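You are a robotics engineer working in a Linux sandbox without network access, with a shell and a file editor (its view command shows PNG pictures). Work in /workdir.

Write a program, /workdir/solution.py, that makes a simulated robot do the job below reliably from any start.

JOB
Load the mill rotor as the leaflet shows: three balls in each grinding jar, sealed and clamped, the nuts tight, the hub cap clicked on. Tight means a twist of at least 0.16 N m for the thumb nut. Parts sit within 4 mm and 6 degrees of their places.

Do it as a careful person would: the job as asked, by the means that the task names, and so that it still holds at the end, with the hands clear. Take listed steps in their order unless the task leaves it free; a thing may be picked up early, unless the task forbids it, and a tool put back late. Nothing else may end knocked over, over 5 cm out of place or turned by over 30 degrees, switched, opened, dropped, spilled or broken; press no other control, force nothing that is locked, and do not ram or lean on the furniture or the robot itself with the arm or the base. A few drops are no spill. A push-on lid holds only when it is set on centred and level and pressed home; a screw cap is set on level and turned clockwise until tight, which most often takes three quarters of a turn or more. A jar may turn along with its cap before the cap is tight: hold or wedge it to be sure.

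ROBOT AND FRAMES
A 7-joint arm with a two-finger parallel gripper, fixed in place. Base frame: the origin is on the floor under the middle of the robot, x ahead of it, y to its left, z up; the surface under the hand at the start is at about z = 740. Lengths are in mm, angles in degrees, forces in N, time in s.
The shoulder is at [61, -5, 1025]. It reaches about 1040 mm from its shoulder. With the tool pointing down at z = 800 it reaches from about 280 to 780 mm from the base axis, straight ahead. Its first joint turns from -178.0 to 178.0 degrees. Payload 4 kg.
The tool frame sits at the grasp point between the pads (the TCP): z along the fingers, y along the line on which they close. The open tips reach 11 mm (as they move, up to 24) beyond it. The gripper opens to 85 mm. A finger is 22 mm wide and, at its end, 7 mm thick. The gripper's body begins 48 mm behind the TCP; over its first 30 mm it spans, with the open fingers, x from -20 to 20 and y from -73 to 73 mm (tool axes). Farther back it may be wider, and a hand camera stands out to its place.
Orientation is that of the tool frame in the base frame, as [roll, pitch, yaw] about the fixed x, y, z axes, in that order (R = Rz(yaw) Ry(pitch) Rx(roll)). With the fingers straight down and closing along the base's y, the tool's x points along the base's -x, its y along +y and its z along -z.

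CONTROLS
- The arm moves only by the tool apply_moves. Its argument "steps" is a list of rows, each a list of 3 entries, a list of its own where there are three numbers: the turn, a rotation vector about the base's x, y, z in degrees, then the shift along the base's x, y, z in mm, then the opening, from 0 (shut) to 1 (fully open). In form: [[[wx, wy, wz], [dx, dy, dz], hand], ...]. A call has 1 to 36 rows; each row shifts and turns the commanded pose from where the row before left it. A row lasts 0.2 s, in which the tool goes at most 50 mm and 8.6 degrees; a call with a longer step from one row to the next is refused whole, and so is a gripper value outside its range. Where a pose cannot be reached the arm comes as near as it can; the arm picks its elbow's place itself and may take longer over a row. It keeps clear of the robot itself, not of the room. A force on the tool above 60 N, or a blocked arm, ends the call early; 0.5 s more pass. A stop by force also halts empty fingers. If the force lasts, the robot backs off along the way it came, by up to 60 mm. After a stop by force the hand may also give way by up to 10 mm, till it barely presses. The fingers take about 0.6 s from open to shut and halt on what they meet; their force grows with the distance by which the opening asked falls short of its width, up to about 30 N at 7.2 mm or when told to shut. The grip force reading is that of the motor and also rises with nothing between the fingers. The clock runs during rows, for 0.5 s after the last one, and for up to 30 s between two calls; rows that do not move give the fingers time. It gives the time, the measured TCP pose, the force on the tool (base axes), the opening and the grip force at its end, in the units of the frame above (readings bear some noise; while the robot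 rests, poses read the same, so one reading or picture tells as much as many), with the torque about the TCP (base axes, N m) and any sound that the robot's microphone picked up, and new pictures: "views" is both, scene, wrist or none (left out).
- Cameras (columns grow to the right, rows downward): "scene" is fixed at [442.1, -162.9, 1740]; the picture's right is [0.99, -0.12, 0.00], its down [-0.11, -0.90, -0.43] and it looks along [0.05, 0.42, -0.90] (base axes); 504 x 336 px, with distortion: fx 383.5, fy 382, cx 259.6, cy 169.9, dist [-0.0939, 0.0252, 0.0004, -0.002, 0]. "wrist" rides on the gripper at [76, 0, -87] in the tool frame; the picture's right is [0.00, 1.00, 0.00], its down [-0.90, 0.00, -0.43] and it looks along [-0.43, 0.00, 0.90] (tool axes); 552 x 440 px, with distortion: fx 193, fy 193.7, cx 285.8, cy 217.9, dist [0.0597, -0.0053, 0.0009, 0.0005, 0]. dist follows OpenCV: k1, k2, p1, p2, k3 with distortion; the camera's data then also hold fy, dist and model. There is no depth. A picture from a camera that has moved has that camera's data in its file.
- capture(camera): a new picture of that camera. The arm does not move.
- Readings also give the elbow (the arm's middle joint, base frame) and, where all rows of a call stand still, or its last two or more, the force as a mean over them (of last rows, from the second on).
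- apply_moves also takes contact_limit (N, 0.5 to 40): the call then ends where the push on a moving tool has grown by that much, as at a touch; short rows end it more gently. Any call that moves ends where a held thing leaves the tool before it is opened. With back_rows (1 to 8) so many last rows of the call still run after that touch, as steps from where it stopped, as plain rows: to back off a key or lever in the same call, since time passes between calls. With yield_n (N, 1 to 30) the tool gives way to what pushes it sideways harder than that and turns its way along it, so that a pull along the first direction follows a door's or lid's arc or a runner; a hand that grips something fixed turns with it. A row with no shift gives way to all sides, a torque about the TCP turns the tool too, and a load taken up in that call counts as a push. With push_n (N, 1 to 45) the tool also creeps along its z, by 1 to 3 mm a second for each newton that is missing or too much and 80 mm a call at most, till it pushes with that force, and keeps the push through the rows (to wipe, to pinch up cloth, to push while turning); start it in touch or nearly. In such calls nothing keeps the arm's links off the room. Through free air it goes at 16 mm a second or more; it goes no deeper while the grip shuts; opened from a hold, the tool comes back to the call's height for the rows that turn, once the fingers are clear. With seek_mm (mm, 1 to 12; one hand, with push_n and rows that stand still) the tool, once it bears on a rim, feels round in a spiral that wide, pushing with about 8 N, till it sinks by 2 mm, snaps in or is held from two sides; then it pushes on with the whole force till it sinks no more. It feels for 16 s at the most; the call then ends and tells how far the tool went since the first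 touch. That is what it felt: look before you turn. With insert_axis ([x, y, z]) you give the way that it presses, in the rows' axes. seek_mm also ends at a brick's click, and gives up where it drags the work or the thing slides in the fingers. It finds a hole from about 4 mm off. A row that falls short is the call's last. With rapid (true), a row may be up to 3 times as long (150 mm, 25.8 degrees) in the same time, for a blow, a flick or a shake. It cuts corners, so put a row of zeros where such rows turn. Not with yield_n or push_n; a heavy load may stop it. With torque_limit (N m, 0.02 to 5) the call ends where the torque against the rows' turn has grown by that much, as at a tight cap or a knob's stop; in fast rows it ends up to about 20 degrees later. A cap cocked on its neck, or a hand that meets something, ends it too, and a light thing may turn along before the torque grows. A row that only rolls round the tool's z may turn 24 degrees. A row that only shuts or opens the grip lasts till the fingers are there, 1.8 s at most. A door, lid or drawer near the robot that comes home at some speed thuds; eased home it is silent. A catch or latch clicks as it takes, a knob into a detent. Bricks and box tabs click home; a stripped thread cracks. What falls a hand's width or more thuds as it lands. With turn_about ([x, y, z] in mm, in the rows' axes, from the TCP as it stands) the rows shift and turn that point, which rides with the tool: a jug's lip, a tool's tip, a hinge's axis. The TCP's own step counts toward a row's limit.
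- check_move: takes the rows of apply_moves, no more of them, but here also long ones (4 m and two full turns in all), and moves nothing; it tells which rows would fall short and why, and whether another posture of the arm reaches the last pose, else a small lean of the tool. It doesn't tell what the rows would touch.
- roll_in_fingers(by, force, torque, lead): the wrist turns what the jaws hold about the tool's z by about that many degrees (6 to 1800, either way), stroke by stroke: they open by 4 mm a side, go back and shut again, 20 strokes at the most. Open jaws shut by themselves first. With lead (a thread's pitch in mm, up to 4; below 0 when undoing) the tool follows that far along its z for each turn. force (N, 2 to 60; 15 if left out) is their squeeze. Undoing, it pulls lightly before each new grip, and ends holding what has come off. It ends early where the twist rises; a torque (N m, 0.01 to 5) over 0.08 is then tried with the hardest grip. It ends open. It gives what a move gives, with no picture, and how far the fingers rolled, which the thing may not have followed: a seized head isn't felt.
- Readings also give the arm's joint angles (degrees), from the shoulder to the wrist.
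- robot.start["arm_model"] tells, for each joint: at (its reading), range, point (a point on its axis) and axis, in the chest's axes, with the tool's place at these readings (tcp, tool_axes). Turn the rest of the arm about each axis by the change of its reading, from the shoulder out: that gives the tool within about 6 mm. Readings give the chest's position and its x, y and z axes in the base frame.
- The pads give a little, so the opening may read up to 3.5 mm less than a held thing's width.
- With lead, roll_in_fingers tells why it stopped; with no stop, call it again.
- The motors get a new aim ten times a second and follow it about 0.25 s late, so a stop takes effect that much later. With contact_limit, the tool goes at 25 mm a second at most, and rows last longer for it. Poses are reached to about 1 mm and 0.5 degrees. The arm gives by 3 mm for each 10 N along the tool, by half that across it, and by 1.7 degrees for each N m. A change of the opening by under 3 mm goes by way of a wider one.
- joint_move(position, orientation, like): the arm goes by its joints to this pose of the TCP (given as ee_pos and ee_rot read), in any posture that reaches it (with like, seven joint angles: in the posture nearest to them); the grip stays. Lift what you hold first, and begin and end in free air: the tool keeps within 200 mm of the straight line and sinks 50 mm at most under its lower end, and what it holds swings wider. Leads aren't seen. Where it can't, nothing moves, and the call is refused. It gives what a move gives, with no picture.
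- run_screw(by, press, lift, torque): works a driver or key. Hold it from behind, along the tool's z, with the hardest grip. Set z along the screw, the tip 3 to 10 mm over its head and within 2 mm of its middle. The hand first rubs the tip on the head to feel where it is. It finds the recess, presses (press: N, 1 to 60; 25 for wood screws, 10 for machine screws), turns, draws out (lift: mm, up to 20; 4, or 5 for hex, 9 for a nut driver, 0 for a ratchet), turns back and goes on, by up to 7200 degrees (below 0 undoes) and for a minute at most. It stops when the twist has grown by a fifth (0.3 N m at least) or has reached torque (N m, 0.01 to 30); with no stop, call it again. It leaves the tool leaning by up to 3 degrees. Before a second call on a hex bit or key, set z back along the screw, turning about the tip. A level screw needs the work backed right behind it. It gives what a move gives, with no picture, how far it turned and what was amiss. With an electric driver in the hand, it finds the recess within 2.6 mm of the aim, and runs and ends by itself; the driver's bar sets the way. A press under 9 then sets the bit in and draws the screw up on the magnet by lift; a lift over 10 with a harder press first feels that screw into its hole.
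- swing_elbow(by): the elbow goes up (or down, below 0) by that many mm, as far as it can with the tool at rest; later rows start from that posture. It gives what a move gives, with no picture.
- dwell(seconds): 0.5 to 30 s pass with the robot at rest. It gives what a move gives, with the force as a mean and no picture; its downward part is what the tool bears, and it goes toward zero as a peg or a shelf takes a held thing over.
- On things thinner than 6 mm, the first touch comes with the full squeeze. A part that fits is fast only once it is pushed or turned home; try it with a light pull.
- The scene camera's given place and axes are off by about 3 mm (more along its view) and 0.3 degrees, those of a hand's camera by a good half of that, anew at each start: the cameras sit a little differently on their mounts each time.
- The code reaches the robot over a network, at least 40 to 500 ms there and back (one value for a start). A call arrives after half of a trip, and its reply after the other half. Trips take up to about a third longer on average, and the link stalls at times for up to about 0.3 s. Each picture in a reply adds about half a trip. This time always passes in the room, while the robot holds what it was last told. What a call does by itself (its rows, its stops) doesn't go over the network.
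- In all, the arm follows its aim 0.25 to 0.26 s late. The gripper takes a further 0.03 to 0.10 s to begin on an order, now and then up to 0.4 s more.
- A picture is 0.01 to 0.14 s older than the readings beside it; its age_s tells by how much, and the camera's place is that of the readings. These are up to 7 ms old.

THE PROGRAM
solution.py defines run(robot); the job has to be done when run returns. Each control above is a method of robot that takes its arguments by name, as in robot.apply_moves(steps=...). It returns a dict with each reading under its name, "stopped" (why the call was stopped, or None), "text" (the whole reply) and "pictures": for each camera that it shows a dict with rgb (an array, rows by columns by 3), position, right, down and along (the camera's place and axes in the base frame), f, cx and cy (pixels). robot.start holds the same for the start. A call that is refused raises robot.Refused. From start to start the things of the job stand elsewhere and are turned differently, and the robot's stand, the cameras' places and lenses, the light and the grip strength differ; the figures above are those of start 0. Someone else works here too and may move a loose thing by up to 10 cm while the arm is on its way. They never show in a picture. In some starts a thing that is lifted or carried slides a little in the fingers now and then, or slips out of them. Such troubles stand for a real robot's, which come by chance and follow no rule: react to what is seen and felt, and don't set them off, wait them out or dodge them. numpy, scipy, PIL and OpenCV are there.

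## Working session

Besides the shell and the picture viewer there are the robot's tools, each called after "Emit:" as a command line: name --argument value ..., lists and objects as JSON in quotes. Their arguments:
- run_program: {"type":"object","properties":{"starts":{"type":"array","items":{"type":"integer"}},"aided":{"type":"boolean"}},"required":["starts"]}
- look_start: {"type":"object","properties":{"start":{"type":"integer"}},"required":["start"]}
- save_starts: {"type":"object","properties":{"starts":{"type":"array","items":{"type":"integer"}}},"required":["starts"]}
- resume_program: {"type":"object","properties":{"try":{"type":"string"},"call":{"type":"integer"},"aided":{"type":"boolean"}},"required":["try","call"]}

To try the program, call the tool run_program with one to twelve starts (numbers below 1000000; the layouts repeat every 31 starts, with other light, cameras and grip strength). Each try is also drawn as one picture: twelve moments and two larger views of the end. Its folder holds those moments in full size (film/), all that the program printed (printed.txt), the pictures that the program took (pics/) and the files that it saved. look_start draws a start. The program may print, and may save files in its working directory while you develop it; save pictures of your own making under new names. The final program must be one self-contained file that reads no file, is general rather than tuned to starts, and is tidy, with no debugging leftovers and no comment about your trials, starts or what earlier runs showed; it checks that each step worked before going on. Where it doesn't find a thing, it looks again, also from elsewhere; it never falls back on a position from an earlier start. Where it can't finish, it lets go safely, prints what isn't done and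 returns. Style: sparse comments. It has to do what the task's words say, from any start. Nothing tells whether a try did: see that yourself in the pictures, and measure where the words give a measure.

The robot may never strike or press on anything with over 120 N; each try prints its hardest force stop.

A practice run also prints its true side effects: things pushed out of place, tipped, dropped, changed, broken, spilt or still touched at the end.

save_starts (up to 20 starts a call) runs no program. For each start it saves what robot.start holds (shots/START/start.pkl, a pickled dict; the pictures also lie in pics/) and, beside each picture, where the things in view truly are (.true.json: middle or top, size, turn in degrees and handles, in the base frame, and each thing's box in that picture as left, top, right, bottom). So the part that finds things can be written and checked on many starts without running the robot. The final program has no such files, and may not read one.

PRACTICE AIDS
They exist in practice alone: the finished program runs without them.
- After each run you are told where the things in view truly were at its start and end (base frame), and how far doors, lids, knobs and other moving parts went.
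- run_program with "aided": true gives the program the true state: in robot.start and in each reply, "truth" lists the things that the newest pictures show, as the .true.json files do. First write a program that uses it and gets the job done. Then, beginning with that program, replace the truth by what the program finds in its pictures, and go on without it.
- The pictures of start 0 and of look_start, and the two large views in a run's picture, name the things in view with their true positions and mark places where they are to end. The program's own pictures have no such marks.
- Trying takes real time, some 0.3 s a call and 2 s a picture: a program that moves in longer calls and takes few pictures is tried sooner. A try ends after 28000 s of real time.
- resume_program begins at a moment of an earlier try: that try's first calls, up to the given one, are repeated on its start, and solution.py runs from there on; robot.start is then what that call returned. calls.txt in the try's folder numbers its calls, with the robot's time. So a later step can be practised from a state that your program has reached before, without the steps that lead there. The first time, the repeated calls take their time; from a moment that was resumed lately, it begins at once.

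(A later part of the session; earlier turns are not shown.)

```bash
cd /workdir && python3 -c "
import pickle,json,numpy as np
for s in range(31):
    T={}
    for c in ('scene','wrist'):
        for t in json.load(open(f'shots/{s}/pics/000_{c}.true.json'))['things']:
            T[(t['name'],tuple(t['centre']))]=t
    out={}
    for t in T.values():
        out.setdefault(t['name'],[]).append(int(np.hypot(t['centre'][0]-60,t['centre'][1])))
    print(s,{k.replace('grinding ',''):sorted(v) for k,v in out.items()})
    for t in T.values():
        if t['tilt']!=0 or t['name'] not in ('mill rotor','grinding jar','grinding ball','seal ring','grinding jar lid','clamp bar','hub cap'): print('     ',t)
"
```

```text
0 {'mill rotor': [600], 'jar': [575, 641], 'ball': [322, 338, 376, 441, 568, 642], 'seal ring': [390, 394], 'jar lid': [474, 558], 'clamp bar': [730, 785], 'hub cap': [476]}
1 {'mill rotor': [699], 'jar': [709, 749], 'ball': [407, 418, 464, 524, 586, 603], 'seal ring': [480, 485], 'jar lid': [585, 630], 'clamp bar': [814, 840], 'hub cap': [732]}
2 {'mill rotor': [634], 'jar': [616, 625], 'ball': [305, 512, 561, 621, 628, 755], 'seal ring': [379, 418], 'jar lid': [497, 536], 'clamp bar': [674, 779], 'hub cap': [394]}
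3 {'mill rotor': [557], 'jar': [648, 690], 'ball': [325, 336, 355, 466, 470, 522], 'seal ring': [388, 407], 'jar lid': [528, 530], 'clamp bar': [655, 680], 'hub cap': [553]}
4 {'mill rotor': [665], 'jar': [598, 698], 'ball': [408, 463, 471, 490, 536, 671], 'seal ring': [482, 503], 'jar lid': [580, 721], 'clamp bar': [763, 831], 'hub cap': [629]}
5 {'mill rotor': [560], 'jar': [513, 669], 'ball': [379, 433, 445, 459, 486, 581], 'seal ring': [545, 611], 'jar lid': [629, 717], 'clamp bar': [498, 518], 'hub cap': [343]}
6 {'mill rotor': [596], 'jar': [545, 589], 'ball': [422, 426, 484, 521, 590, 659], 'seal ring': [345, 355], 'jar lid': [510, 750], 'clamp bar': [676, 781], 'hub cap': [419]}
7 {'mill rotor': [643], 'jar': [628, 697], 'ball': [380, 391, 409, 651, 671], 'seal ring': [453, 467], 'jar lid': [549, 559], 'clamp bar': [766, 814], 'hub cap': [401], 'thumb nut': [631]}
      {'name': 'thumb nut', 'centre': [690.0, -47.0, 748.0], 'size': [29.0, 28.0, 16.0], 'yaw': 8.0, 'tilt': 0, 'foot_top_z': [740.0, 756.0], 'box': [337, 239, 351, 252]}
8 {'mill rotor': [629], 'jar': [625, 654], 'ball': [391, 448, 492, 608, 631, 681], 'seal ring': [428, 444], 'jar lid': [540, 546], 'clamp bar': [773, 805], 'hub cap': [506]}
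9 {'mill rotor': [649], 'jar': [376, 670], 'ball': [551, 566, 589, 593, 649, 671], 'seal ring': [442, 452], 'jar lid': [529, 628], 'clamp bar': [724, 833], 'hub cap': [538]}
10 {'mill rotor': [649], 'jar': [633, 703], 'ball': [374, 388, 455, 492, 495, 533], 'seal ring': [440, 443], 'jar lid': [527, 556], 'clamp bar': [725, 775], 'hub cap': [550]}
      {'name': 'grinding ball', 'centre': [493.0, 142.0, 754.0], 'size': [16.0, 16.0, 16.0], 'yaw': 63.0, 'tilt': 32, 'foot_top_z': [742.0, 766.0], 'box': [291, 169, 300, 177]}
11 {'mill rotor': [642], 'jar': [636, 683], 'ball': [369, 458, 484, 500, 580, 596], 'seal ring': [391, 421], 'jar lid': [508, 509], 'clamp bar': [759, 762], 'hub cap': [560]}
12 {'mill rotor': [671], 'jar': [641, 688], 'ball': [499, 520, 592, 604, 696], 'seal ring': [445, 449], 'jar lid': [548, 595], 'clamp bar': [740, 917], 'hub cap': [767], 'thumb nut': [630]}
      {'name': 'thumb nut', 'centre': [686.0, -79.0, 748.0], 'size': [29.0, 28.0, 16.0], 'yaw': 139.0, 'tilt': 0, 'foot_top_z': [740.0, 756.0]}
13 {'mill rotor': [512], 'jar': [541, 628], 'ball': [273, 284, 328, 392, 607], 'seal ring': [328, 343], 'jar lid': [442], 'clamp bar': [614, 694], 'hub cap': [477], 'thumb nut': [407, 566]}
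      {'name': 'thumb nut', 'centre': [626.0, 12.0, 748.0], 'size': [29.0, 28.0, 16.0], 'yaw': -119.0, 'tilt': 0, 'foot_top_z': [740.0, 756.0], 'box': [306, 242, 320, 255]}
      {'name': 'thumb nut', 'centre': [467.0, -10.0, 748.0], 'size': [29.0, 28.0, 16.0], 'yaw': 146.0, 'tilt': 0, 'foot_top_z': [740.0, 756.0], 'box': [299, 169, 314, 186]}
14 {'mill rotor': [647], 'jar': [643, 661], 'ball': [338, 380, 451, 474, 580, 584], 'seal ring': [397, 417], 'jar lid': [487, 562], 'clamp bar': [734, 885], 'hub cap': [457]}
15 {'mill rotor': [611], 'jar': [607, 638], 'ball': [317, 385, 386, 428, 487, 534], 'seal ring': [386, 423], 'jar lid': [512, 513], 'clamp bar': [723, 730], 'hub cap': [534]}
16 {'mill rotor': [542], 'jar': [523, 525], 'ball': [347, 419, 477, 580, 612, 618], 'seal ring': [312, 322], 'jar lid': [425, 446], 'clamp bar': [655, 692], 'hub cap': [520]}
      {'name': 'grinding ball', 'centre': [390.0, 109.0, 754.0], 'size': [16.0, 16.0, 16.0], 'yaw': 69.0, 'tilt': 20, 'foot_top_z': [743.0, 766.0], 'box': [208, 167, 216, 175]}
17 {'mill rotor': [611], 'jar': [588, 632], 'ball': [320, 450, 456, 465, 641, 656], 'seal ring': [351, 373], 'jar lid': [496, 519], 'clamp bar': [729, 783], 'hub cap': [545]}
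      {'name': 'grinding ball', 'centre': [513.0, -56.0, 754.0], 'size': [16.0, 16.0, 16.0], 'yaw': -47.0, 'tilt': 27, 'foot_top_z': [742.0, 767.0], 'box': [190, 203, 198, 211]}
18 {'mill rotor': [631], 'jar': [646, 650], 'ball': [351, 408, 452, 545, 566, 579], 'seal ring': [411, 418], 'jar lid': [530, 741], 'clamp bar': [647, 758], 'hub cap': [553]}
19 {'mill rotor': [568], 'jar': [603, 666], 'ball': [334, 366, 436, 532, 579, 602], 'seal ring': [374, 374], 'jar lid': [457, 528], 'clamp bar': [650, 687], 'hub cap': [476]}
20 {'mill rotor': [583], 'jar': [569, 704], 'ball': [349, 375, 416, 417, 463, 473], 'seal ring': [398, 419], 'jar lid': [508, 602], 'clamp bar': [663, 671], 'hub cap': [595]}
21 {'mill rotor': [630], 'jar': [576, 594], 'ball': [376, 391, 446, 451, 466, 624], 'seal ring': [384, 385], 'jar lid': [485, 502], 'clamp bar': [742, 783], 'hub cap': [675]}
22 {'mill rotor': [669], 'jar': [615, 713], 'ball': [409, 504, 538, 567, 689], 'seal ring': [394, 426], 'jar lid': [522, 540], 'clamp bar': [776, 809], 'hub cap': [908], 'thumb nut': [602]}
      {'name': 'thumb nut', 'centre': [658.0, -75.0, 748.0], 'size': [29.0, 28.0, 16.0], 'yaw': 133.0, 'tilt': 0, 'foot_top_z': [740.0, 756.0], 'box': [165, 255, 181, 270]}
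23 {'mill rotor': [578], 'jar': [631, 644], 'ball': [340, 427, 481, 564, 630, 632], 'seal ring': [353, 365], 'jar lid': [497, 509], 'clamp bar': [694, 811], 'hub cap': [567]}
24 {'mill rotor': [652], 'jar': [687, 691], 'ball': [376, 432, 484, 495, 527, 568], 'seal ring': [415, 421], 'jar lid': [506, 602], 'clamp bar': [719, 768], 'hub cap': [563]}
      {'name': 'grinding ball', 'centre': [516.0, 195.0, 754.0], 'size': [16.0, 16.0, 16.0], 'yaw': 21.0, 'tilt': 14, 'foot_top_z': [744.0, 765.0]}
25 {'mill rotor': [685], 'jar': [713, 724], 'ball': [432, 492, 607, 644, 659, 659], 'seal ring': [494, 494], 'jar lid': [580, 607], 'clamp bar': [728, 841], 'hub cap': [542]}
26 {'mill rotor': [660], 'jar': [634, 659], 'ball': [360, 386, 469, 568, 610], 'seal ring': [423, 436], 'jar lid': [514, 543], 'clamp bar': [786, 792], 'hub cap': [633], 'thumb nut': [506]}
      {'name': 'thumb nut', 'centre': [566.0, 2.0, 748.0], 'size': [29.0, 28.0, 16.0], 'yaw': 169.0, 'tilt': 0, 'foot_top_z': [740.0, 756.0], 'box': [152, 254, 168, 267]}
27 {'mill rotor': [518], 'jar': [619, 690], 'ball': [267, 284, 378, 403, 430, 701], 'seal ring': [466, 539], 'jar lid': [549, 623], 'clamp bar': [517, 542], 'hub cap': [356]}
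      {'name': 'grinding ball', 'centre': [318.0, 72.0, 748.0], 'size': [16.0, 16.0, 16.0], 'yaw': -6.0, 'tilt': 165, 'foot_top_z': [738.0, 758.0], 'box': [383, 79, 395, 91]}
      {'name': 'grinding ball', 'centre': [322.0, 112.0, 748.0], 'size': [16.0, 16.0, 16.0], 'yaw': -50.0, 'tilt': 132, 'foot_top_z': [734.0, 761.0], 'box': [408, 81, 420, 93]}
28 {'mill rotor': [557], 'jar': [616, 618], 'ball': [328, 430, 488, 550, 551, 694], 'seal ring': [396, 421], 'jar lid': [482, 507], 'clamp bar': [620, 630], 'hub cap': [389]}
29 {'mill rotor': [622], 'jar': [572, 575], 'ball': [335, 417, 438, 512, 566, 597], 'seal ring': [375, 395], 'jar lid': [489, 493], 'clamp bar': [760, 773], 'hub cap': [621]}
30 {'mill rotor': [607], 'jar': [586, 625], 'ball': [324, 364, 389, 448, 460, 529], 'seal ring': [386, 391], 'jar lid': [481, 511], 'clamp bar': [641, 687], 'hub cap': [540]}
```

Emit:
look_start --start 12

```text
time_s: 0.0
ee_pos: [471.9, -269.6, 1061.4]
ee_rot: [-180.0, 0.0, 180.0]
ft_force: [0.2, -0.8, 0.0]
ft_torque: [0.0, -0.03, -0.02]
finger_gap: 85.4
gripper_force: 0.1
joint angles: [-15.0, 26.6, 30.9, 71.9, -13.3, 85.0, -135.7]
elbow: [242.2, -55.3, 1402.1]
chest position: [-0.0, 0.1, 1024.8]
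chest axes: [[1.0, 0.0, 0.0], [0.0, 1.0, 0.0], [0.0, 0.0, 1.0]]
pictures: runs/003_start12/pics/000_scene.png, runs/003_start12/pics/000_wrist.png
```

View /workdir/v/sc12.png

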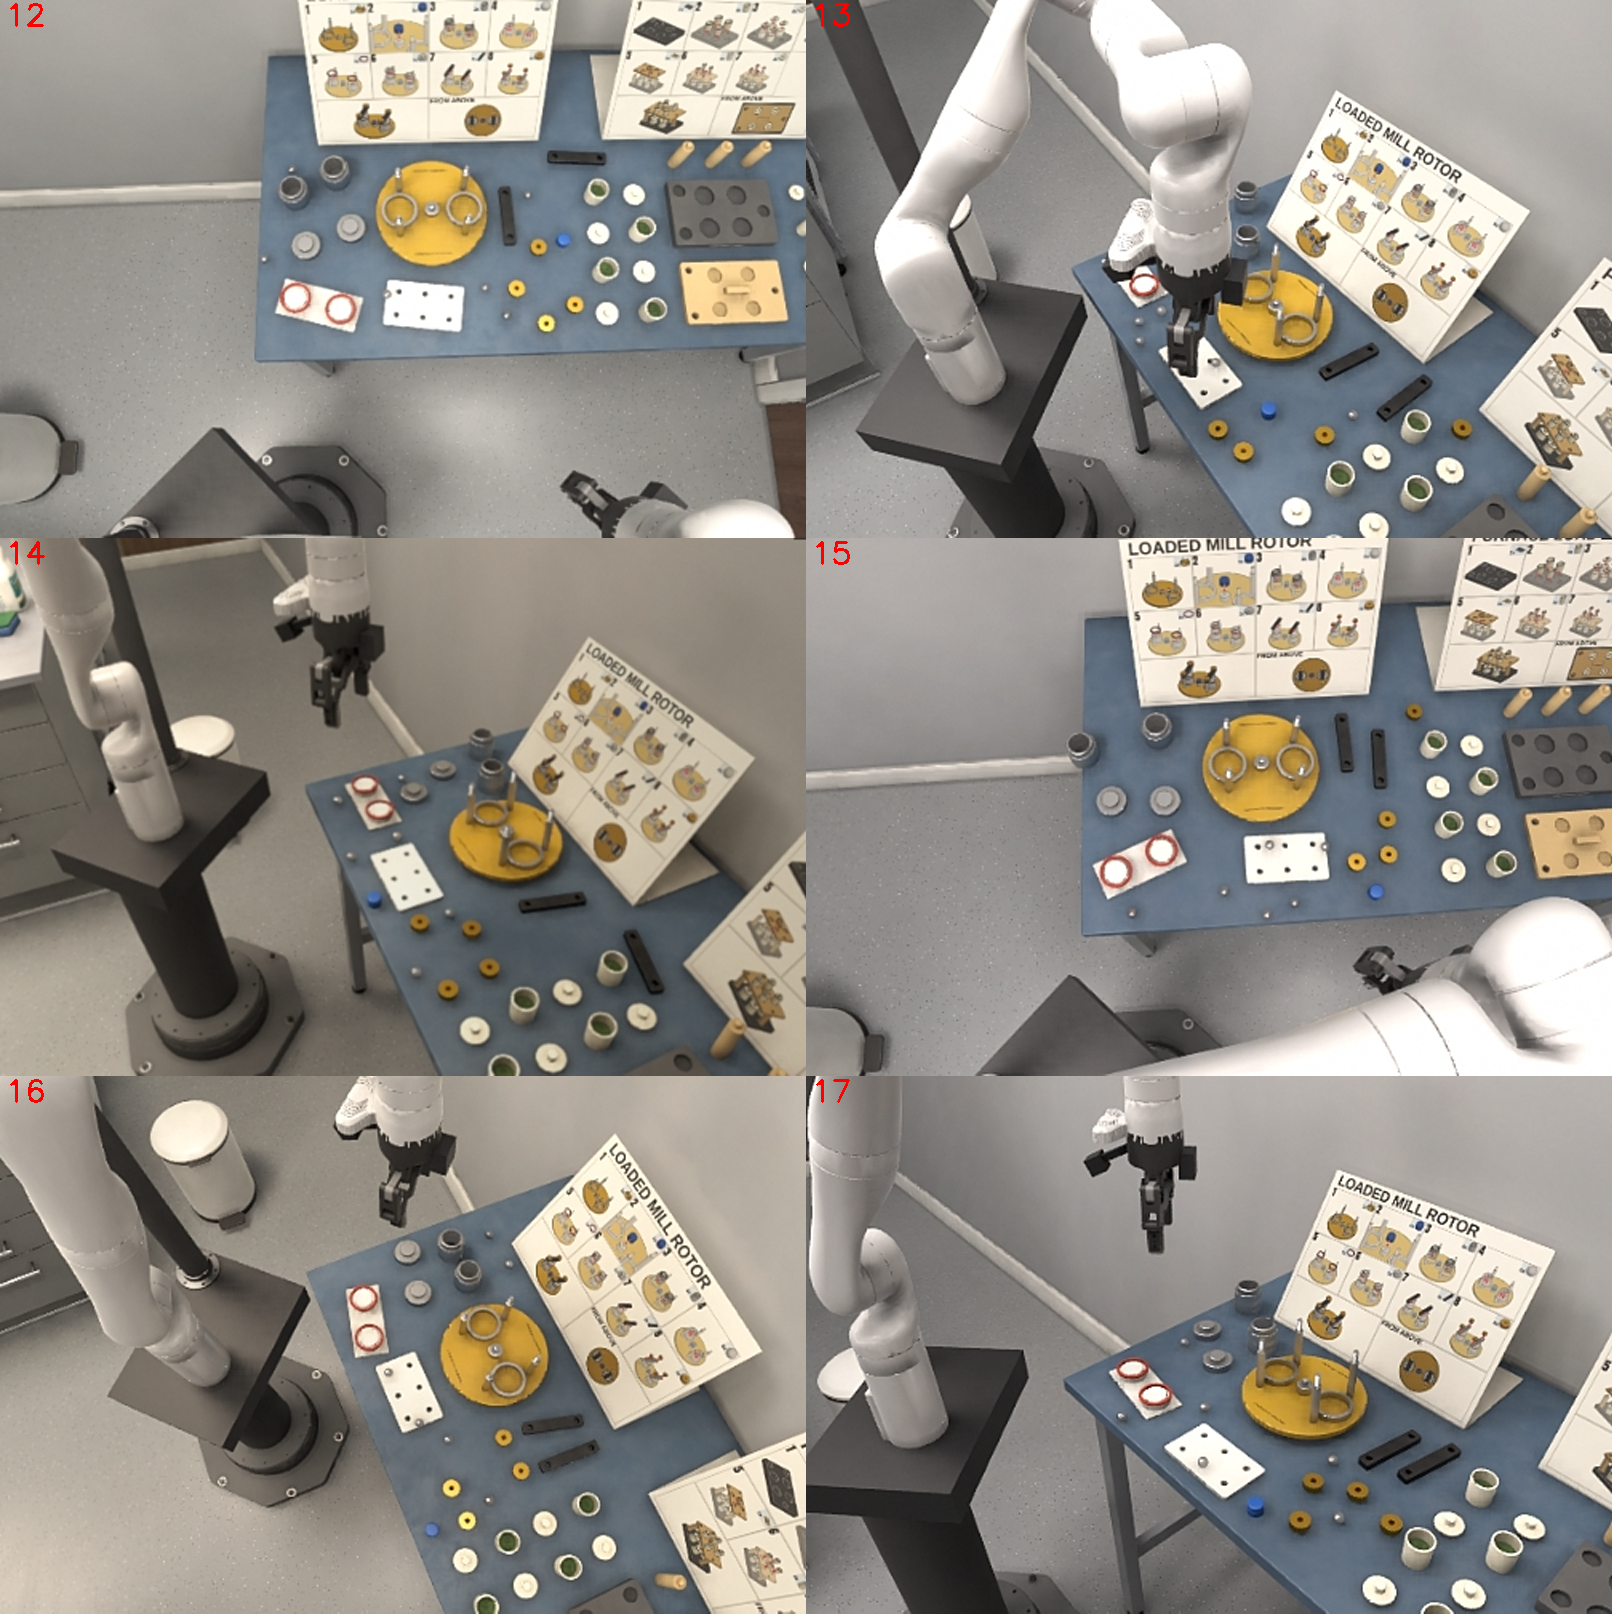

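View /workdir/v/sc18.png

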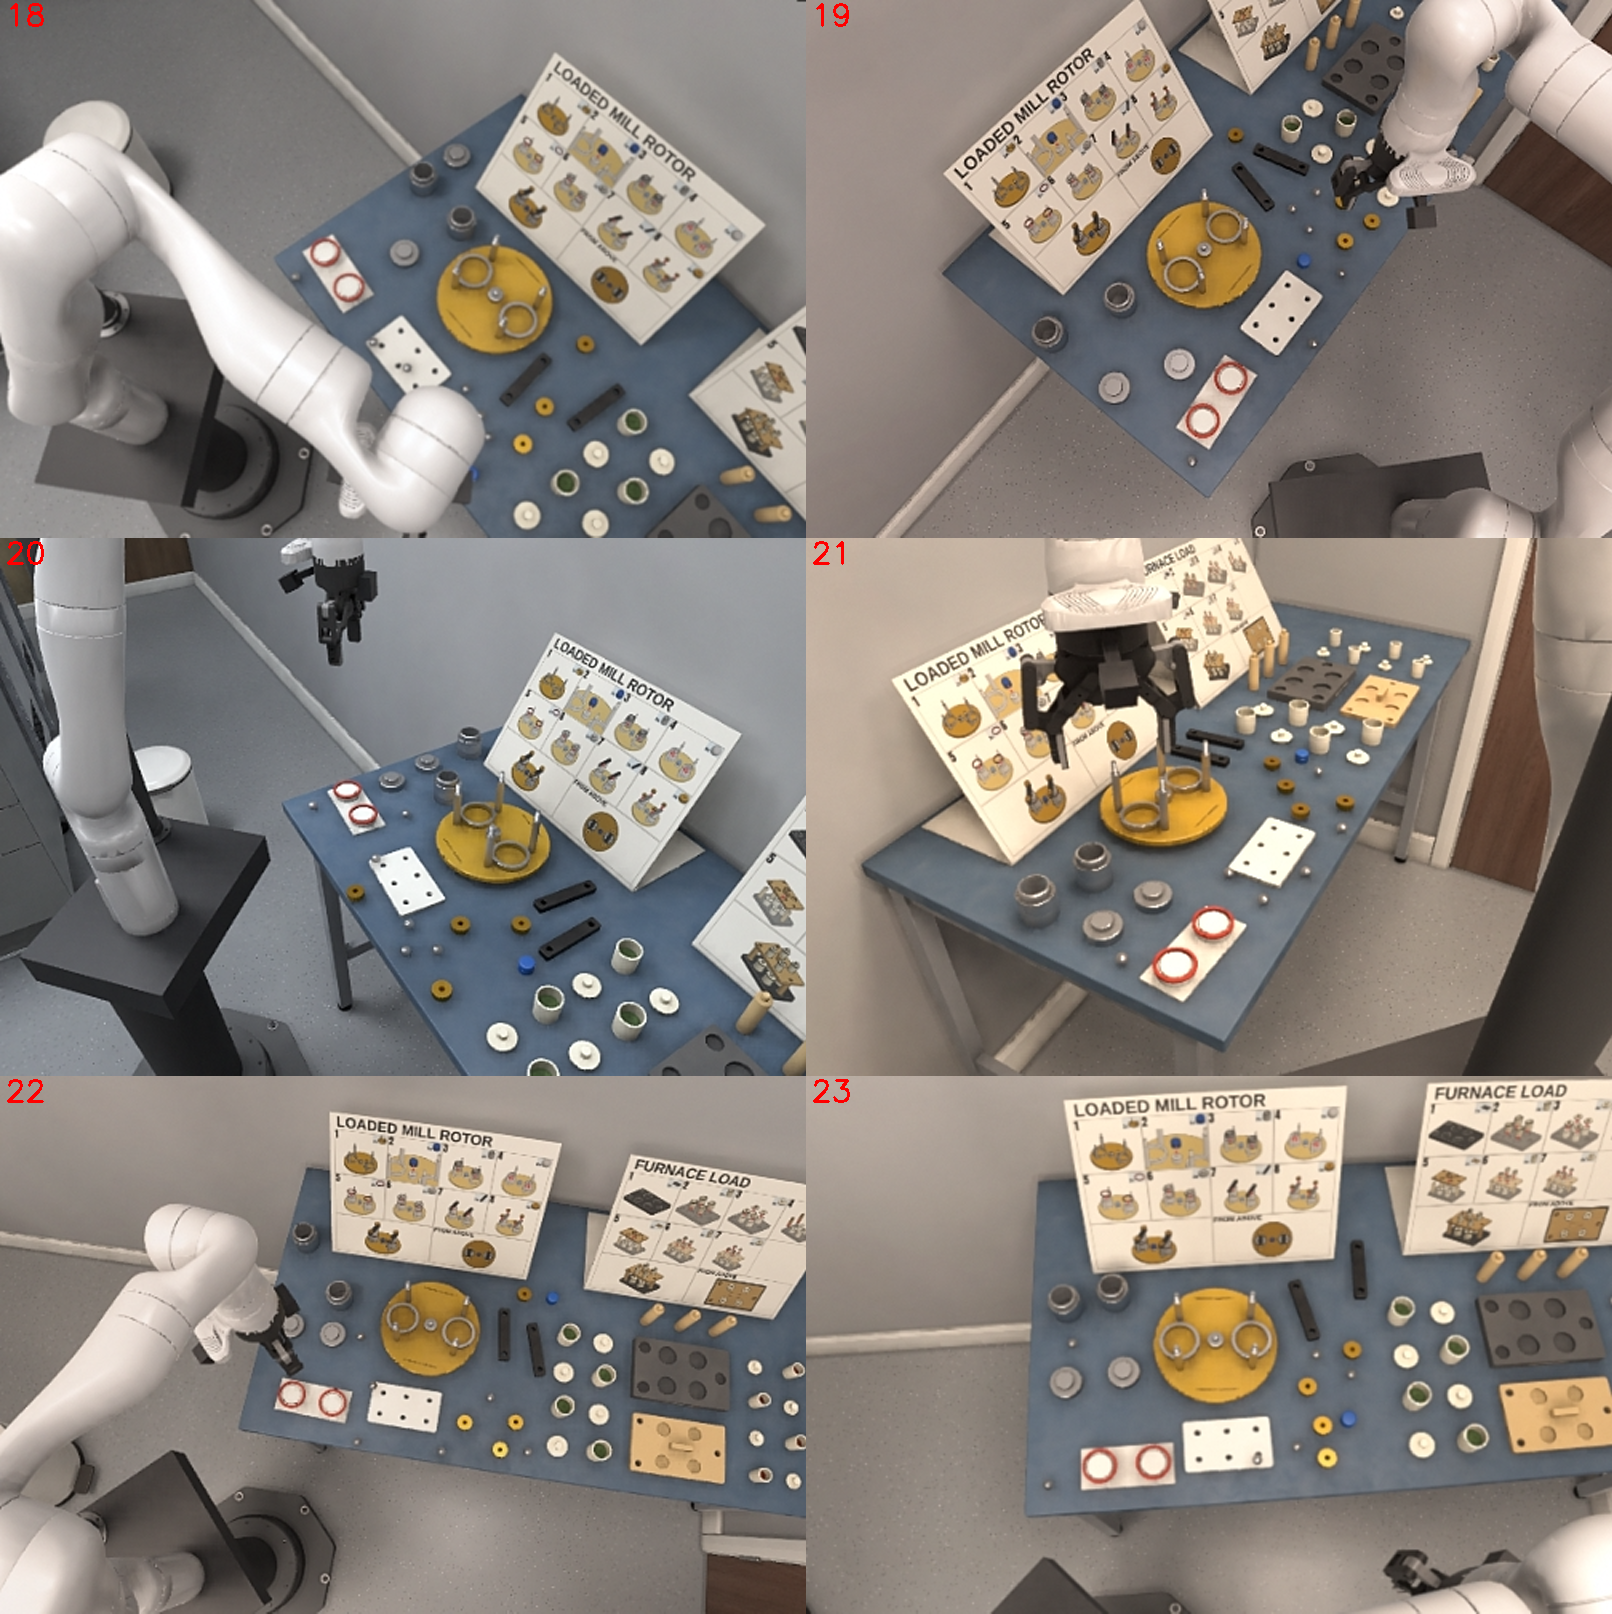

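View /workdir/v/sc24.png

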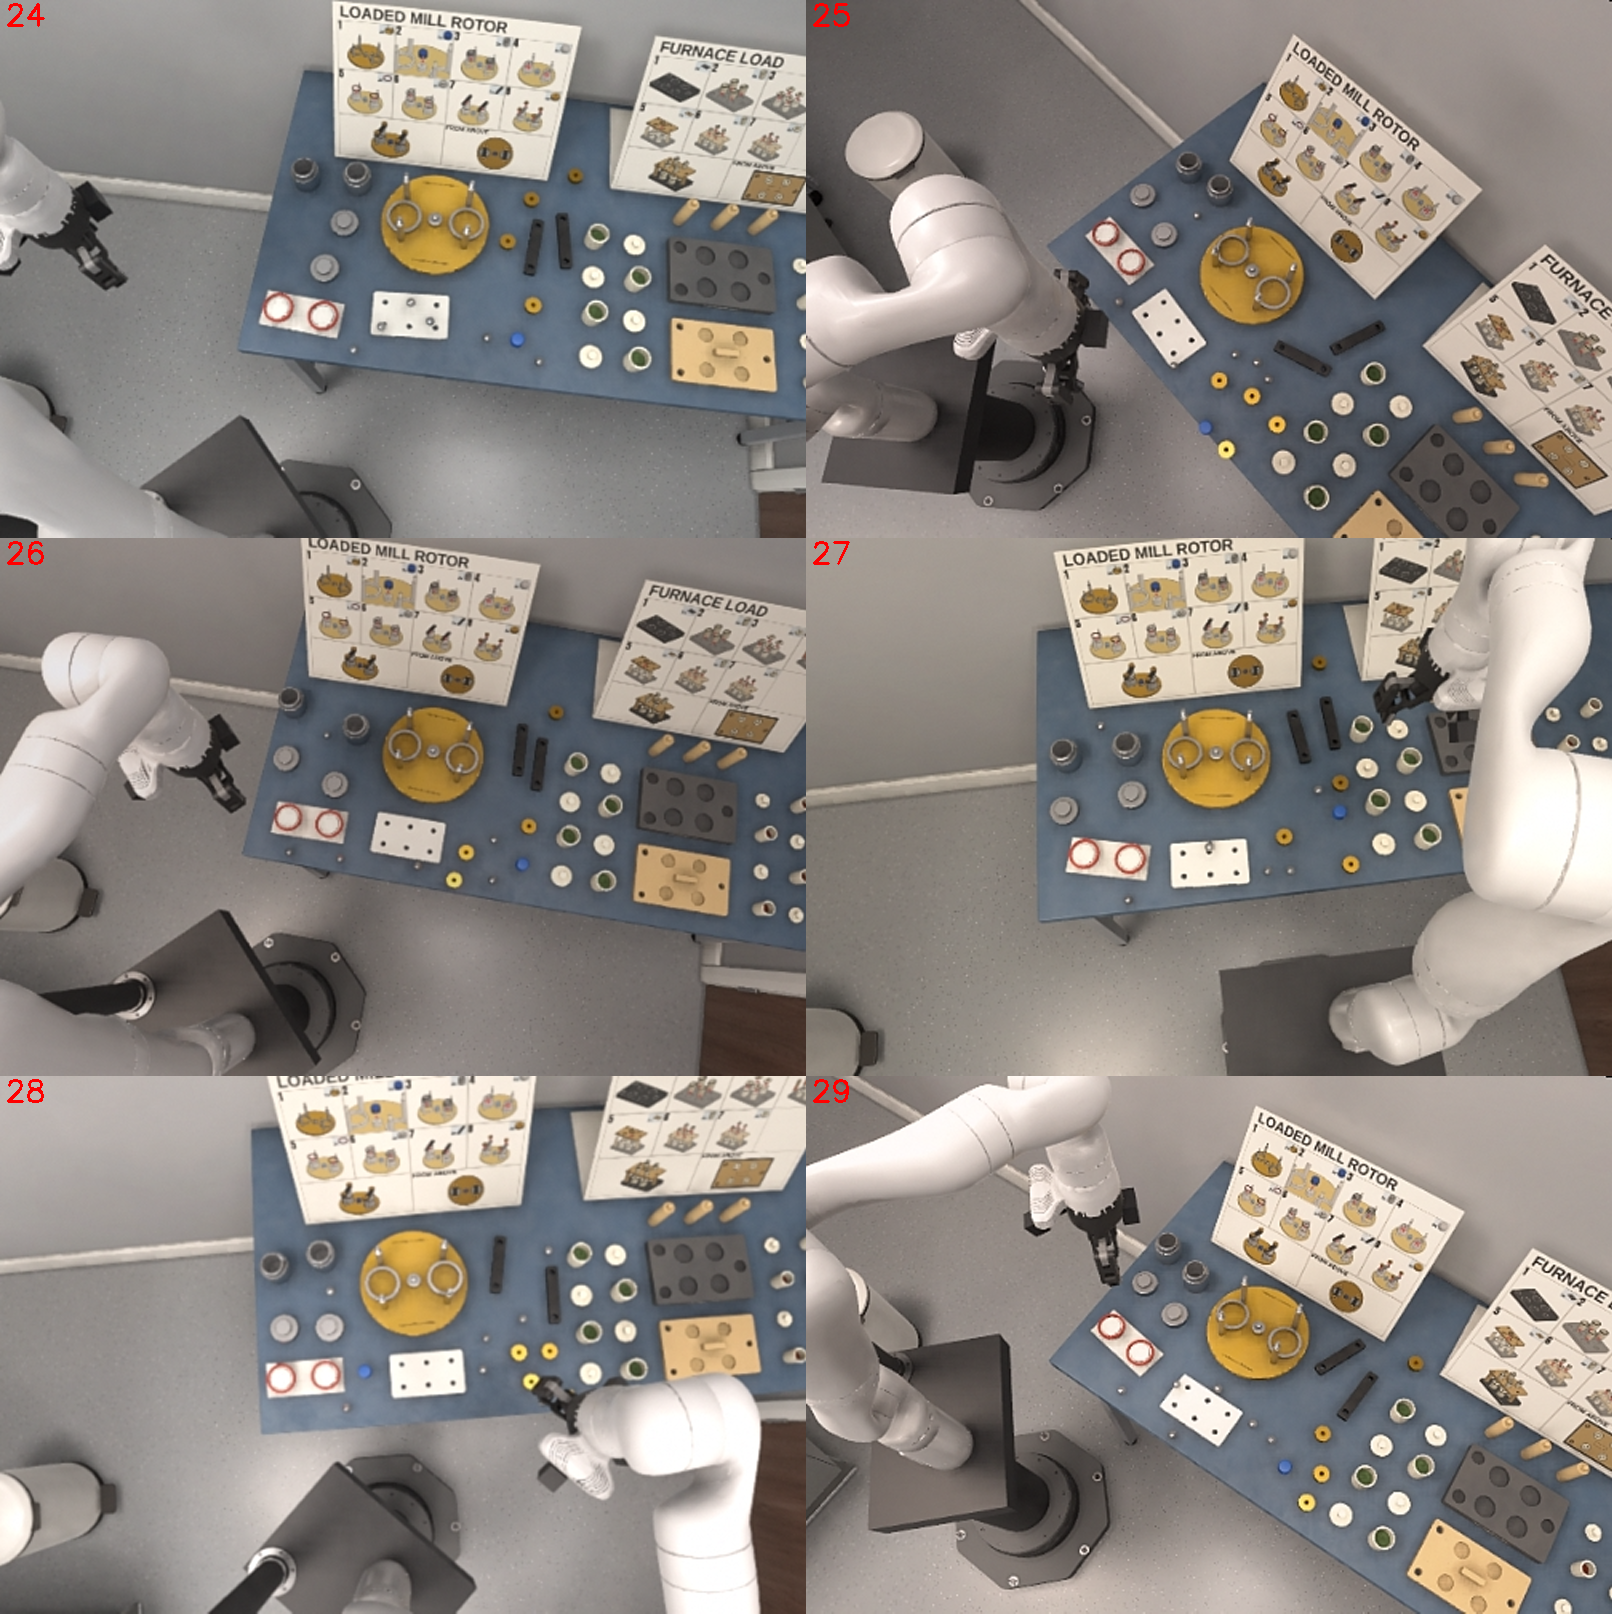

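```bash
mkdir -p /workdir/dev && cd /workdir && cat > dev/base0.py <<'EOF'
import math, pickle, time
import numpy as np
from scipy.spatial.transform import Rotation as Rot

def rpy(r): return Rot.from_euler('xyz', r, degrees=True).as_matrix()
def rv(v): return Rot.from_rotvec(v, degrees=True).as_matrix()
def down(yaw): return rv([0,0,yaw]) @ np.diag([-1.,1,-1])

class Arm:
    def __init__(s, robot):
        s.r = robot; s.hand = 1.0; s.take(robot.start); s.n=0
    def take(s, d):
        s.d = d; s.p = np.array(d['ee_pos']); s.R = rpy(d['ee_rot']); return d
    def move(s, p=None, R=None, hand=None, step=40., rot=8., tail=1, show=False, **kw):
        p = s.p if p is None else np.array(p, float); R = s.R if R is None else R
        if hand is not None: s.hand = hand
        dp = p - s.p; w = Rot.from_matrix(R @ s.R.T).as_rotvec(degrees=True)
        n = max(1, math.ceil(max(np.linalg.norm(dp)/step, np.linalg.norm(w)/rot)))
        rows = [[list(w/n), list(dp/n), s.hand]]*n + [[[0,0,0],[0,0,0],s.hand]]*tail
        while rows:
            d = s.take(s.r.apply_moves(steps=rows[:36], **kw)); rows = rows[36:]
            if d['stopped']: break
        if show: print(d['text'])
        print('move', p.round(1), 'err', (s.p-p).round(2), Rot.from_matrix(s.R@R.T).as_rotvec(degrees=True).round(2), d['stopped'], d['time_s'], d['joint angles'], d['ft_force'], d['finger_gap'])
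        return d
    def snap(s, name, cam='wrist'):
        d = s.r.capture(camera=cam)
        pickle.dump({'pic': d['pictures'][cam], 'p': s.p, 'R': s.R, 'keys': list(d), 'truth': d.get('truth')}, open(name+'.pkl','wb'))
        return d
EOF
cat dev/base0.py > solution.py; cat >> solution.py <<'EOF'
def run(robot):
    a = Arm(robot)
    print(robot.start.keys()); print(robot.start.get('truth'))
    t0=time.time()
    a.move([500,200,1000], down(20), show=True)
    d=a.snap('over0'); print(d['text'], d.keys())
    # leaflet
    u=np.array([np.cos(np.radians(45)),np.sin(np.radians(45)),0]); v=np.array([-u[1],u[0],0])
    c=np.array([604,254,0.])
    for i,(dv,z,du) in enumerate([(110,930,90),(0,930,90),(-110,930,90),(110,1000,130),(0,1000,130),(-110,1000,130)]):
        a.move(c+u*du+v*dv+[0,0,z], rv(-v*15)@down(45))
        a.snap(f'leaf{i}')
    a.move([604,254,960], down(45)); a.snap('rot0')
    a.move([604,254,890], down(45)); a.snap('rot1')
    a.move([604,254,890], down(-30)); a.snap('rot2')
    a.move([560,210,880], down(45)); a.snap('rot3')
    a.move([502,368,880], down(45))
    a.move([502,368,825], down(45)); a.snap('jar')
    a.move([429,299,825], down(45))
    a.move([429,299,790], down(45)); a.snap('lid')
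    a.move([376,236,790], down(45)); a.snap('ring')
    a.move([462,160,790], down(45)); a.snap('tray')
    a.move([536,-2,790], down(0)); a.snap('cap')
    a.move([570,60,790], down(0)); a.snap('nut')
    a.move([700,100,790], down(0)); a.snap('bar0')
    a.move([773,158,790], down(0), show=True); a.snap('bar')
    print(robot.check_move(steps=[[[0,0,0],[100,0,0],1.0]]))
    print(time.time()-t0)
EOF
```

```text
(no output)
```

Emit:
run_program --starts '[0]' --aided true

```text
start 0: the program ran to its end; ended at 48 s after 41 calls; force stops 0; side effects: none; picture: runs/004_start0/film.png
truly, at the start (base frame, mm): mill rotor middle [604.0, 254.0, 798.0], turned -45.0 degrees; grinding jar middle [502.0, 368.0, 767.0], turned -32.0 degrees; grinding ball middle [462.0, 182.0, 756.0], turned 24.0 degrees; grinding ball middle [627.0, -37.0, 748.0], turned -100.0 degrees; grinding ball middle [396.0, 170.0, 748.0], turned 114.0 degrees; seal ring middle [318.0, 293.0, 758.0], turned 45.0 degrees; grinding jar lid middle [427.0, 421.0, 751.0], turned 151.0 degrees; clamp bar middle [773.0, 158.0, 746.0], turned -42.0 degrees; grinding jar middle [476.0, 488.0, 767.0], turned 153.0 degrees; grinding ball middle [275.0, 240.0, 748.0], turned -86.0 degrees; grinding ball middle [375.0, 124.0, 748.0], turned 78.0 degrees; grinding ball middle [698.0, 74.0, 748.0], turned 172.0 degrees; seal ring middle [376.0, 236.0, 758.0], turned 45.0 degrees; grinding jar lid middle [429.0, 299.0, 751.0], turned -60.0 degrees; clamp bar middle [835.0, 127.0, 746.0], turned -39.0 degrees; hub cap middle [536.0, -2.0, 749.0], turned -54.0 degrees
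truly, at the end (base frame, mm): mill rotor middle [604.0, 254.0, 798.0], turned -45.0 degrees; grinding jar middle [502.0, 368.0, 767.0], turned -32.0 degrees; grinding ball middle [627.0, -37.0, 748.0], turned -100.0 degrees; seal ring middle [318.0, 293.0, 758.0], turned 45.0 degrees; grinding jar lid middle [427.0, 421.0, 751.0], turned 151.0 degrees; clamp bar middle [773.0, 158.0, 746.0], turned -42.0 degrees; grinding jar middle [476.0, 488.0, 767.0], turned 153.0 degrees; grinding ball middle [275.0, 240.0, 748.0], turned -86.0 degrees; grinding ball middle [698.0, 74.0, 748.0], turned 172.0 degrees; seal ring middle [376.0, 236.0, 758.0], turned 45.0 degrees; grinding jar lid middle [429.0, 299.0, 751.0], turned -60.0 degrees; clamp bar middle [835.0, 127.0, 746.0], turned -39.0 degrees; hub cap middle [536.0, -2.0, 749.0], turned -54.0 degrees; thumb nut middle [668.0, 29.0, 748.0], turned -119.0 degrees; thumb nut middle [571.0, 54.0, 748.0], turned 30.0 degrees; thumb nut middle [641.0, 93.0, 748.0], turned -141.0 degrees
 (1 is at the shoulder); short by 98.0 mm and 0.0 degrees; no clear posture reaches the last pose from here; it does with the tool turned by [0.0, -30.0, 0.0] degrees about the base axes)', 'truth': [{'name': 'mill rotor', 'centre': [604.0, 254.0, 798.0], 'size': [200.0, 200.0, 116.0], 'yaw': -45.0, 'tilt': 0, 'foot_top_z': [740.0, 856.0]}, {'name': 'grinding jar', 'centre': [502.0, 368.0, 767.0], 'size': [52.0, 52.0, 55.0], 'yaw': -32.0, 'tilt': 0, 'foot_top_z': [740.0, 795.0]}, {'name': 'grinding ball', 'centre': [462.0, 182.0, 756.0], 'size': [16.0, 16.0, 16.0], 'yaw': 24.0, 'tilt': 0, 'foot_top_z': [748.0, 764.0]}, {'name': 'grinding ball', 'centre': [627.0, -37.0, 748.0], 'size': [16.0, 16.0, 16.0], 'yaw': -100.0, 'tilt': 0, 'foot_top_z':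 [740.0, 756.0]}, {'name': 'grinding ball', 'centre': [396.0, 170.0, 748.0], 'size': [16.0, 16.0, 16.0], 'yaw': 114.0, 'tilt': 0, 'foot_top_z': [740.0, 756.0]}, {'name': 'seal ring', 'centre': [318.0, 293.0, 758.0], 'size': [54.0, 54.0, 5.0], 'yaw': 45.0, 'tilt': 0, 'foot_top_z': [756.0, 761.0]}, {'name': 'grinding jar lid', 'centre': [427.0, 421.0, 751.0], 'size': [53.0, 53.0, 22.0], 'yaw': 151.0, 'tilt': 0, 'foot_top_z': [740.0, 762.0]}, {'name': 'clamp bar', 'centre': [773.0, 158.0, 746.0], 'size': [22.0, 112.0, 12.0], 'yaw': -42.0, 'tilt': 0, 'foot_top_z': [740.0, 752.0]}, {'name': 'grinding jar', 'centre': [476.0, 488.0, 767.0], 'size': [52.0, 52.0, 55.0], 'yaw': 153.0, 'tilt': 0, 'foot_top_z': [740.0, 795.0]}, {'name': 'grinding ball', 'centre': [275.0, 240.0, 748.0], 'size': [16.0, 16.0, 16.0], 'yaw': -86.0, 'tilt': 0, 'foot_top_z': [740.0, 756.0]}, {'name': 'grinding ball', 'centre': [375.0, 124.0, 748.0], 'size': [16.0, 16.0, 16.0], 'yaw': 78.0, 'tilt': 0, 'foot_top_z': [740.0, 756.0]}, {'name': 'grinding ball', 'centre': [698.0, 74.0, 748.0], 'size': [16.0, 16.0, 16.0], 'yaw': 172.0, 'tilt': 0, 'foot_top_z': [740.0, 756.0]}, {'name': 'seal ring', 'centre': [376.0, 236.0, 758.0], 'size': [54.0, 54.0, 5.0], 'yaw': 45.0, 'tilt': 0, 'foot_top_z': [756.0, 761.0]}, {'name': 'grinding jar lid', 'centre': [429.0, 299.0, 751.0], 'size': [53.0, 53.0, 22.0], 'yaw': -60.0, 'tilt': 0, 'foot_top_z': [740.0, 762.0]}, {'name': 'clamp bar', 'centre': [835.0, 127.0, 746.0], 'size': [22.0, 112.0, 12.0], 'yaw': -39.0, 'tilt': 0, 'foot_top_z': [740.0, 752.0]}, {'name': 'hub cap', 'centre': [536.0, -2.0, 749.0], 'size': [24.0, 24.0, 18.0], 'yaw': -54.0, 'tilt': 0, 'foot_top_z': [740.0, 758.0]}], 'pictures': {}}
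56.90758395195007
```

```bash
cd /workdir && ls runs/004_start0 runs/004_start0/*/; cut -c1-330 runs/004_start0/printed.txt; cat runs/004_start0/calls.txt | head -20
```

```text
runs/004_start0:
bar.pkl
bar0.pkl
calls.txt
cap.pkl
film
film.png
jar.pkl
leaf0.pkl
leaf1.pkl
leaf2.pkl
leaf3.pkl
leaf4.pkl
leaf5.pkl
lid.pkl
nut.pkl
over0.pkl
pics
printed.txt
ring.pkl
rot0.pkl
rot1.pkl
rot2.pkl
rot3.pkl
solution.py
tray.pkl

runs/004_start0/film/:
00_0s.png
01_6s.png
02_12s.png
03_12s.png
04_17s.png
05_22s.png
06_28s.png
07_35s.png
08_40s.png
09_40s.png
10_47s.png
11_48s.png

runs/004_start0/pics/:
000_scene.json
000_scene.png
000_wrist.json
000_wrist.png
002_wrist.json
002_wrist.png
004_wrist.json
004_wrist.png
007_wrist.json
007_wrist.png
009_wrist.json
009_wrist.png
012_wrist.json
012_wrist.png
014_wrist.json
014_wrist.png
016_wrist.json
016_wrist.png
019_wrist.json
019_wrist.png
021_wrist.json
021_wrist.png
024_wrist.json
024_wrist.png
026_wrist.json
026_wrist.png
030_wrist.json
030_wrist.png
033_wrist.json
033_wrist.png
036_wrist.json
036_wrist.png
038_wrist.json
038_wrist.png
040_wrist.json
040_wrist.png
043_wrist.json
043_wrist.png
045_wrist.json
045_wrist.png
048_wrist.json
048_wrist.png
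dict_keys(['stopped', 'text', 'time_s', 'ee_pos', 'ee_rot', 'ft_force', 'ft_torque', 'finger_gap', 'gripper_force', 'joint angles', 'elbow', 'chest position', 'chest axes', 'truth', 'pictures', 'arm_model'])
[{'name': 'mill rotor', 'centre': [604.0, 254.0, 798.0], 'size': [200.0, 200.0, 116.0], 'yaw': -45.0, 'tilt': 0, 'foot_top_z': [740.0, 856.0]}, {'name': 'grinding jar', 'centre': [502.0, 368.0, 767.0], 'size': [52.0, 52.0, 55.0], 'yaw': -32.0, 'tilt': 0, 'foot_top_z': [740.0, 795.0]}, {'name': 'grinding ball', 'centre': [462.0, 
time_s: 1.7
ee_pos: [498.9, 198.8, 1000.2]
ee_rot: [-179.9, -0.2, -159.9]
ft_force: [-0.5, -0.2, -0.5]
ft_torque: [0.0, 0.02, 0.0]
finger_gap: 85.3
gripper_force: 0.0
joint angles: [5.3, 29.1, -30.9, 80.8, 15.1, 74.4, 163.0]
elbow: [264.4, 9.8, 1395.4]
joints allow a turn about the tool's z of: [360.0, -50.0]
chest position: [-0.0, 0.0, 1024.9]
chest axes: [[1.0, 0.0, 0.0], [0.0, 1.0, 0.0], [0.0, 0.0, 1.0]]
move [ 500.  200. 1000.] err [-1.1 -1.2  0.2] [-0.16  0.15  0.1 ] None 1.7 [5.3, 29.1, -30.9, 80.8, 15.1, 74.4, 163.0] [-0.5, -0.2, -0.5] 85.3
taken dict_keys(['stopped', 'text', 'taken', 'truth', 'pictures'])
move [589.9 395.4 930. ] err [ 1.24  0.88 -0.6 ] [ 0.07 -0.07  0.1 ] None 4.5 [19.7, 47.4, -34.1, 65.6, 27.5, 59.0, 172.4] [0.5, 0.9, 0.7] 85.3
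move [667.6 317.6 930. ] err [ 1.16 -1.14  1.1 ] [ 0.07 -0.07  0.  ] None 6.5 [4.3, 57.5, -57.1, 57.3, 46.5, 69.4, 175.3] [-0.2, -0.2, -0.1] 85.3
move [745.4 239.9 930. ] err [-26.72  25.94  -0.9 ] [ 0.21  0.06 -0.45] None 9.0 [-0.2, 78.1, -105.6, 48.2, 92.4, 94.4, 175.4] [0.3, 0.2, -1.0] 85.3
move [ 618.1  423.7 1000. ] err [-1.04  0.09  1.3 ] [ 0.14 -0.    0.03] None 11.6 [17.6, 70.9, -104.5, 44.3, 91.4, 99.2, 161.4] [-0.5, 0.3, 0.4] 85.3
move [ 695.9  345.9 1000. ] err [-6.82  7.98 -0.5 ] [ 0.14 -0.   -0.07] None 13.4 [13.4, 71.4, -105.6, 34.2, 93.1, 99.0, 175.5] [0.3, -0.2, -0.2] 85.3
move [ 773.7  268.1 1000. ] err [-81.61  81.76  -1.3 ] [-0.  -0.  -0.6] None 14.9 [12.9, 70.7, -102.4, 34.2, 90.2, 97.8, 175.4] [-0.1, -0.3, -0.5] 85.3
move [604. 254. 960.] err [-0.5 -1.8  1.1] [ 0.07 -0.21 -0.  ] None 17.1 [0.6, 69.5, -96.0, 56.0, 76.0, 105.9, 165.4] [0.1, 0.2, -0.5] 85.3
move [604. 254. 890.] err [-2.   1.7  0.9] [-0.   -0.14 -0.  ] None 19.0 [-1.2, 75.1, -93.9, 63.1, 78.4, 100.0, 161.6] [-0.5, 0.1, 0.1] 85.3
move [604. 254. 890.] err [ 1.6 -1.3 -1.4] [0.27 0.07 0.2 ] None 22.5 [-1.7, 72.5, -88.0, 62.6, 73.3, 96.1, 88.7] [0.5, -0.1, -0.5] 85.3
move [560. 210. 880.] err [-0.2  0.3 -1.2] [ 0.   0.  -0.1] None 25.9 [-9.9, 75.9, -96.5, 78.7, 77.3, 98.9, 154.3] [0.9, 0.5, 0.2] 85.3
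move [502. 368. 880.] err [ 1.4 -2.1  1.1] [-0.07 -0.07 -0.2 ] None 28.4 [10.1, 74.9, -93.3, 70.3, 76.9, 98.2, 143.0] [0.7, 0.0, -0.1] 85.3
move [502. 368. 825.] err [-0.3  0.7 -1.1] [-0.07 -0.07  0.2 ] None 29.8 [9.7, 79.6, -90.8, 73.7, 80.3, 93.7, 141.5] [0.3, 0.6, 0.0] 85.3
move [429. 299. 825.] err [-1.7  0.2 -0.8] [ 0.14  0.14 -0.1 ] None 31.9 [-0.1, 77.8, -93.0, 97.0, 77.4, 91.2, 127.5] [0.6, -0.3, -0.4] 85.3
move [429. 299. 790.] err [-0.8  1.5  0.5] [ 0.07  0.21 -0.1 ] None 33.1 [0.1, 81.3, -91.0, 97.9, 81.0, 89.7, 126.8] [0.0, -0.5, 0.6] 85.3
move [376. 236. 790.] err [1.4 0.1 0.8] [ 0.14 -0.14  0.3 ] None 35.1 [-7.4, 80.1, -92.6, 114.1, 80.1, 88.2, 118.6] [-0.3, 0.4, 0.0] 85.3
move [462. 160. 790.] err [ 0.4 -1.7  1.3] [-0.28  0.   -0.1 ] None 37.3 [-20.1, 81.8, -93.1, 106.6, 81.2, 90.9, 138.1] [-1.2, 0.5, 0.6] 85.3
move [536.  -2. 790.] err [ 0.7  0.8 -1.9] [ 0.1 -0.1  0.1] None 40.0 [-39.1, 81.9, -91.4, 97.9, 81.8, 90.1, 121.3] [0.2, -0.2, 0.2] 85.3
move [570.  60. 790.] err [0.6 0.  0.2] [-0.   0.  -0.2] None 41.9 [-29.3, 81.9, -90.4, 89.7, 81.9, 90.5, 119.3] [-0.2, -0.5, -0.2] 85.3
move [700. 100. 790.] err [-0.6 -0.3  0.8] [ 0.   0.2 -0.1] None 44.1 [-13.2, 83.4, -88.5, 53.9, 83.6, 92.8, 139.1] [-0.6, 0.4, 0.1] 85.3
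time_s: 46.7
ee_pos: [772.9, 160.3, 787.8]
ee_rot: [-179.7, 0.1, 179.9]
ft_force: [-0.8, 0.4, 0.0]
ft_torque: [-0.01, 0.02, 0.01]
finger_gap: 85.3
gripper_force: 0.0
joint angles: [11.6, 85.1, -84.2, 4.8, 84.1, 94.4, 163.7]
elbow: [469.9, 73.1, 1065.4]
joints allow a turn about the tool's z of: [340.0, -10.0]
chest position: [-0.0, 0.0, 1024.9]
chest axes: [[1.0, 0.0, 0.0], [0.0, 1.0, 0.0], [0.0, 0.0, 1.0]]
move [773. 158. 790.] err [-0.1  2.3 -2.2] [-0.3 -0.1 -0.1] None 46.7 [11.6, 85.1, -84.2, 4.8, 84.1, 94.4, 163.7] [-0.8, 0.4, 0.0] 85.3
{'stopped': None, 'text': 'would fall short: row 1 (row 1: joint 4 at its end (1 is at the shoulder); short by 98.0 mm and 0.0 degrees; no clear posture reaches the last pose from here; it does with the tool turned by [0.0, -30.0, 0.0] degrees about the base axes)', 'would fall short': 'row 1 (row 1: joint 4 at its end (1 is at 
56.90758395195007
1 1.7 s apply_moves
2 2.0 s capture
3 4.5 s apply_moves
4 4.8 s capture
5 6.5 s apply_moves
6 6.8 s capture
7 9.0 s apply_moves
8 9.3 s capture
9 11.6 s apply_moves
10 11.9 s capture
11 13.4 s apply_moves
12 13.7 s capture
13 14.9 s apply_moves
14 15.2 s capture
15 17.1 s apply_moves
16 17.4 s capture
17 19.0 s apply_moves
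18 19.3 s capture
19 22.5 s apply_moves
20 22.8 s capture
```

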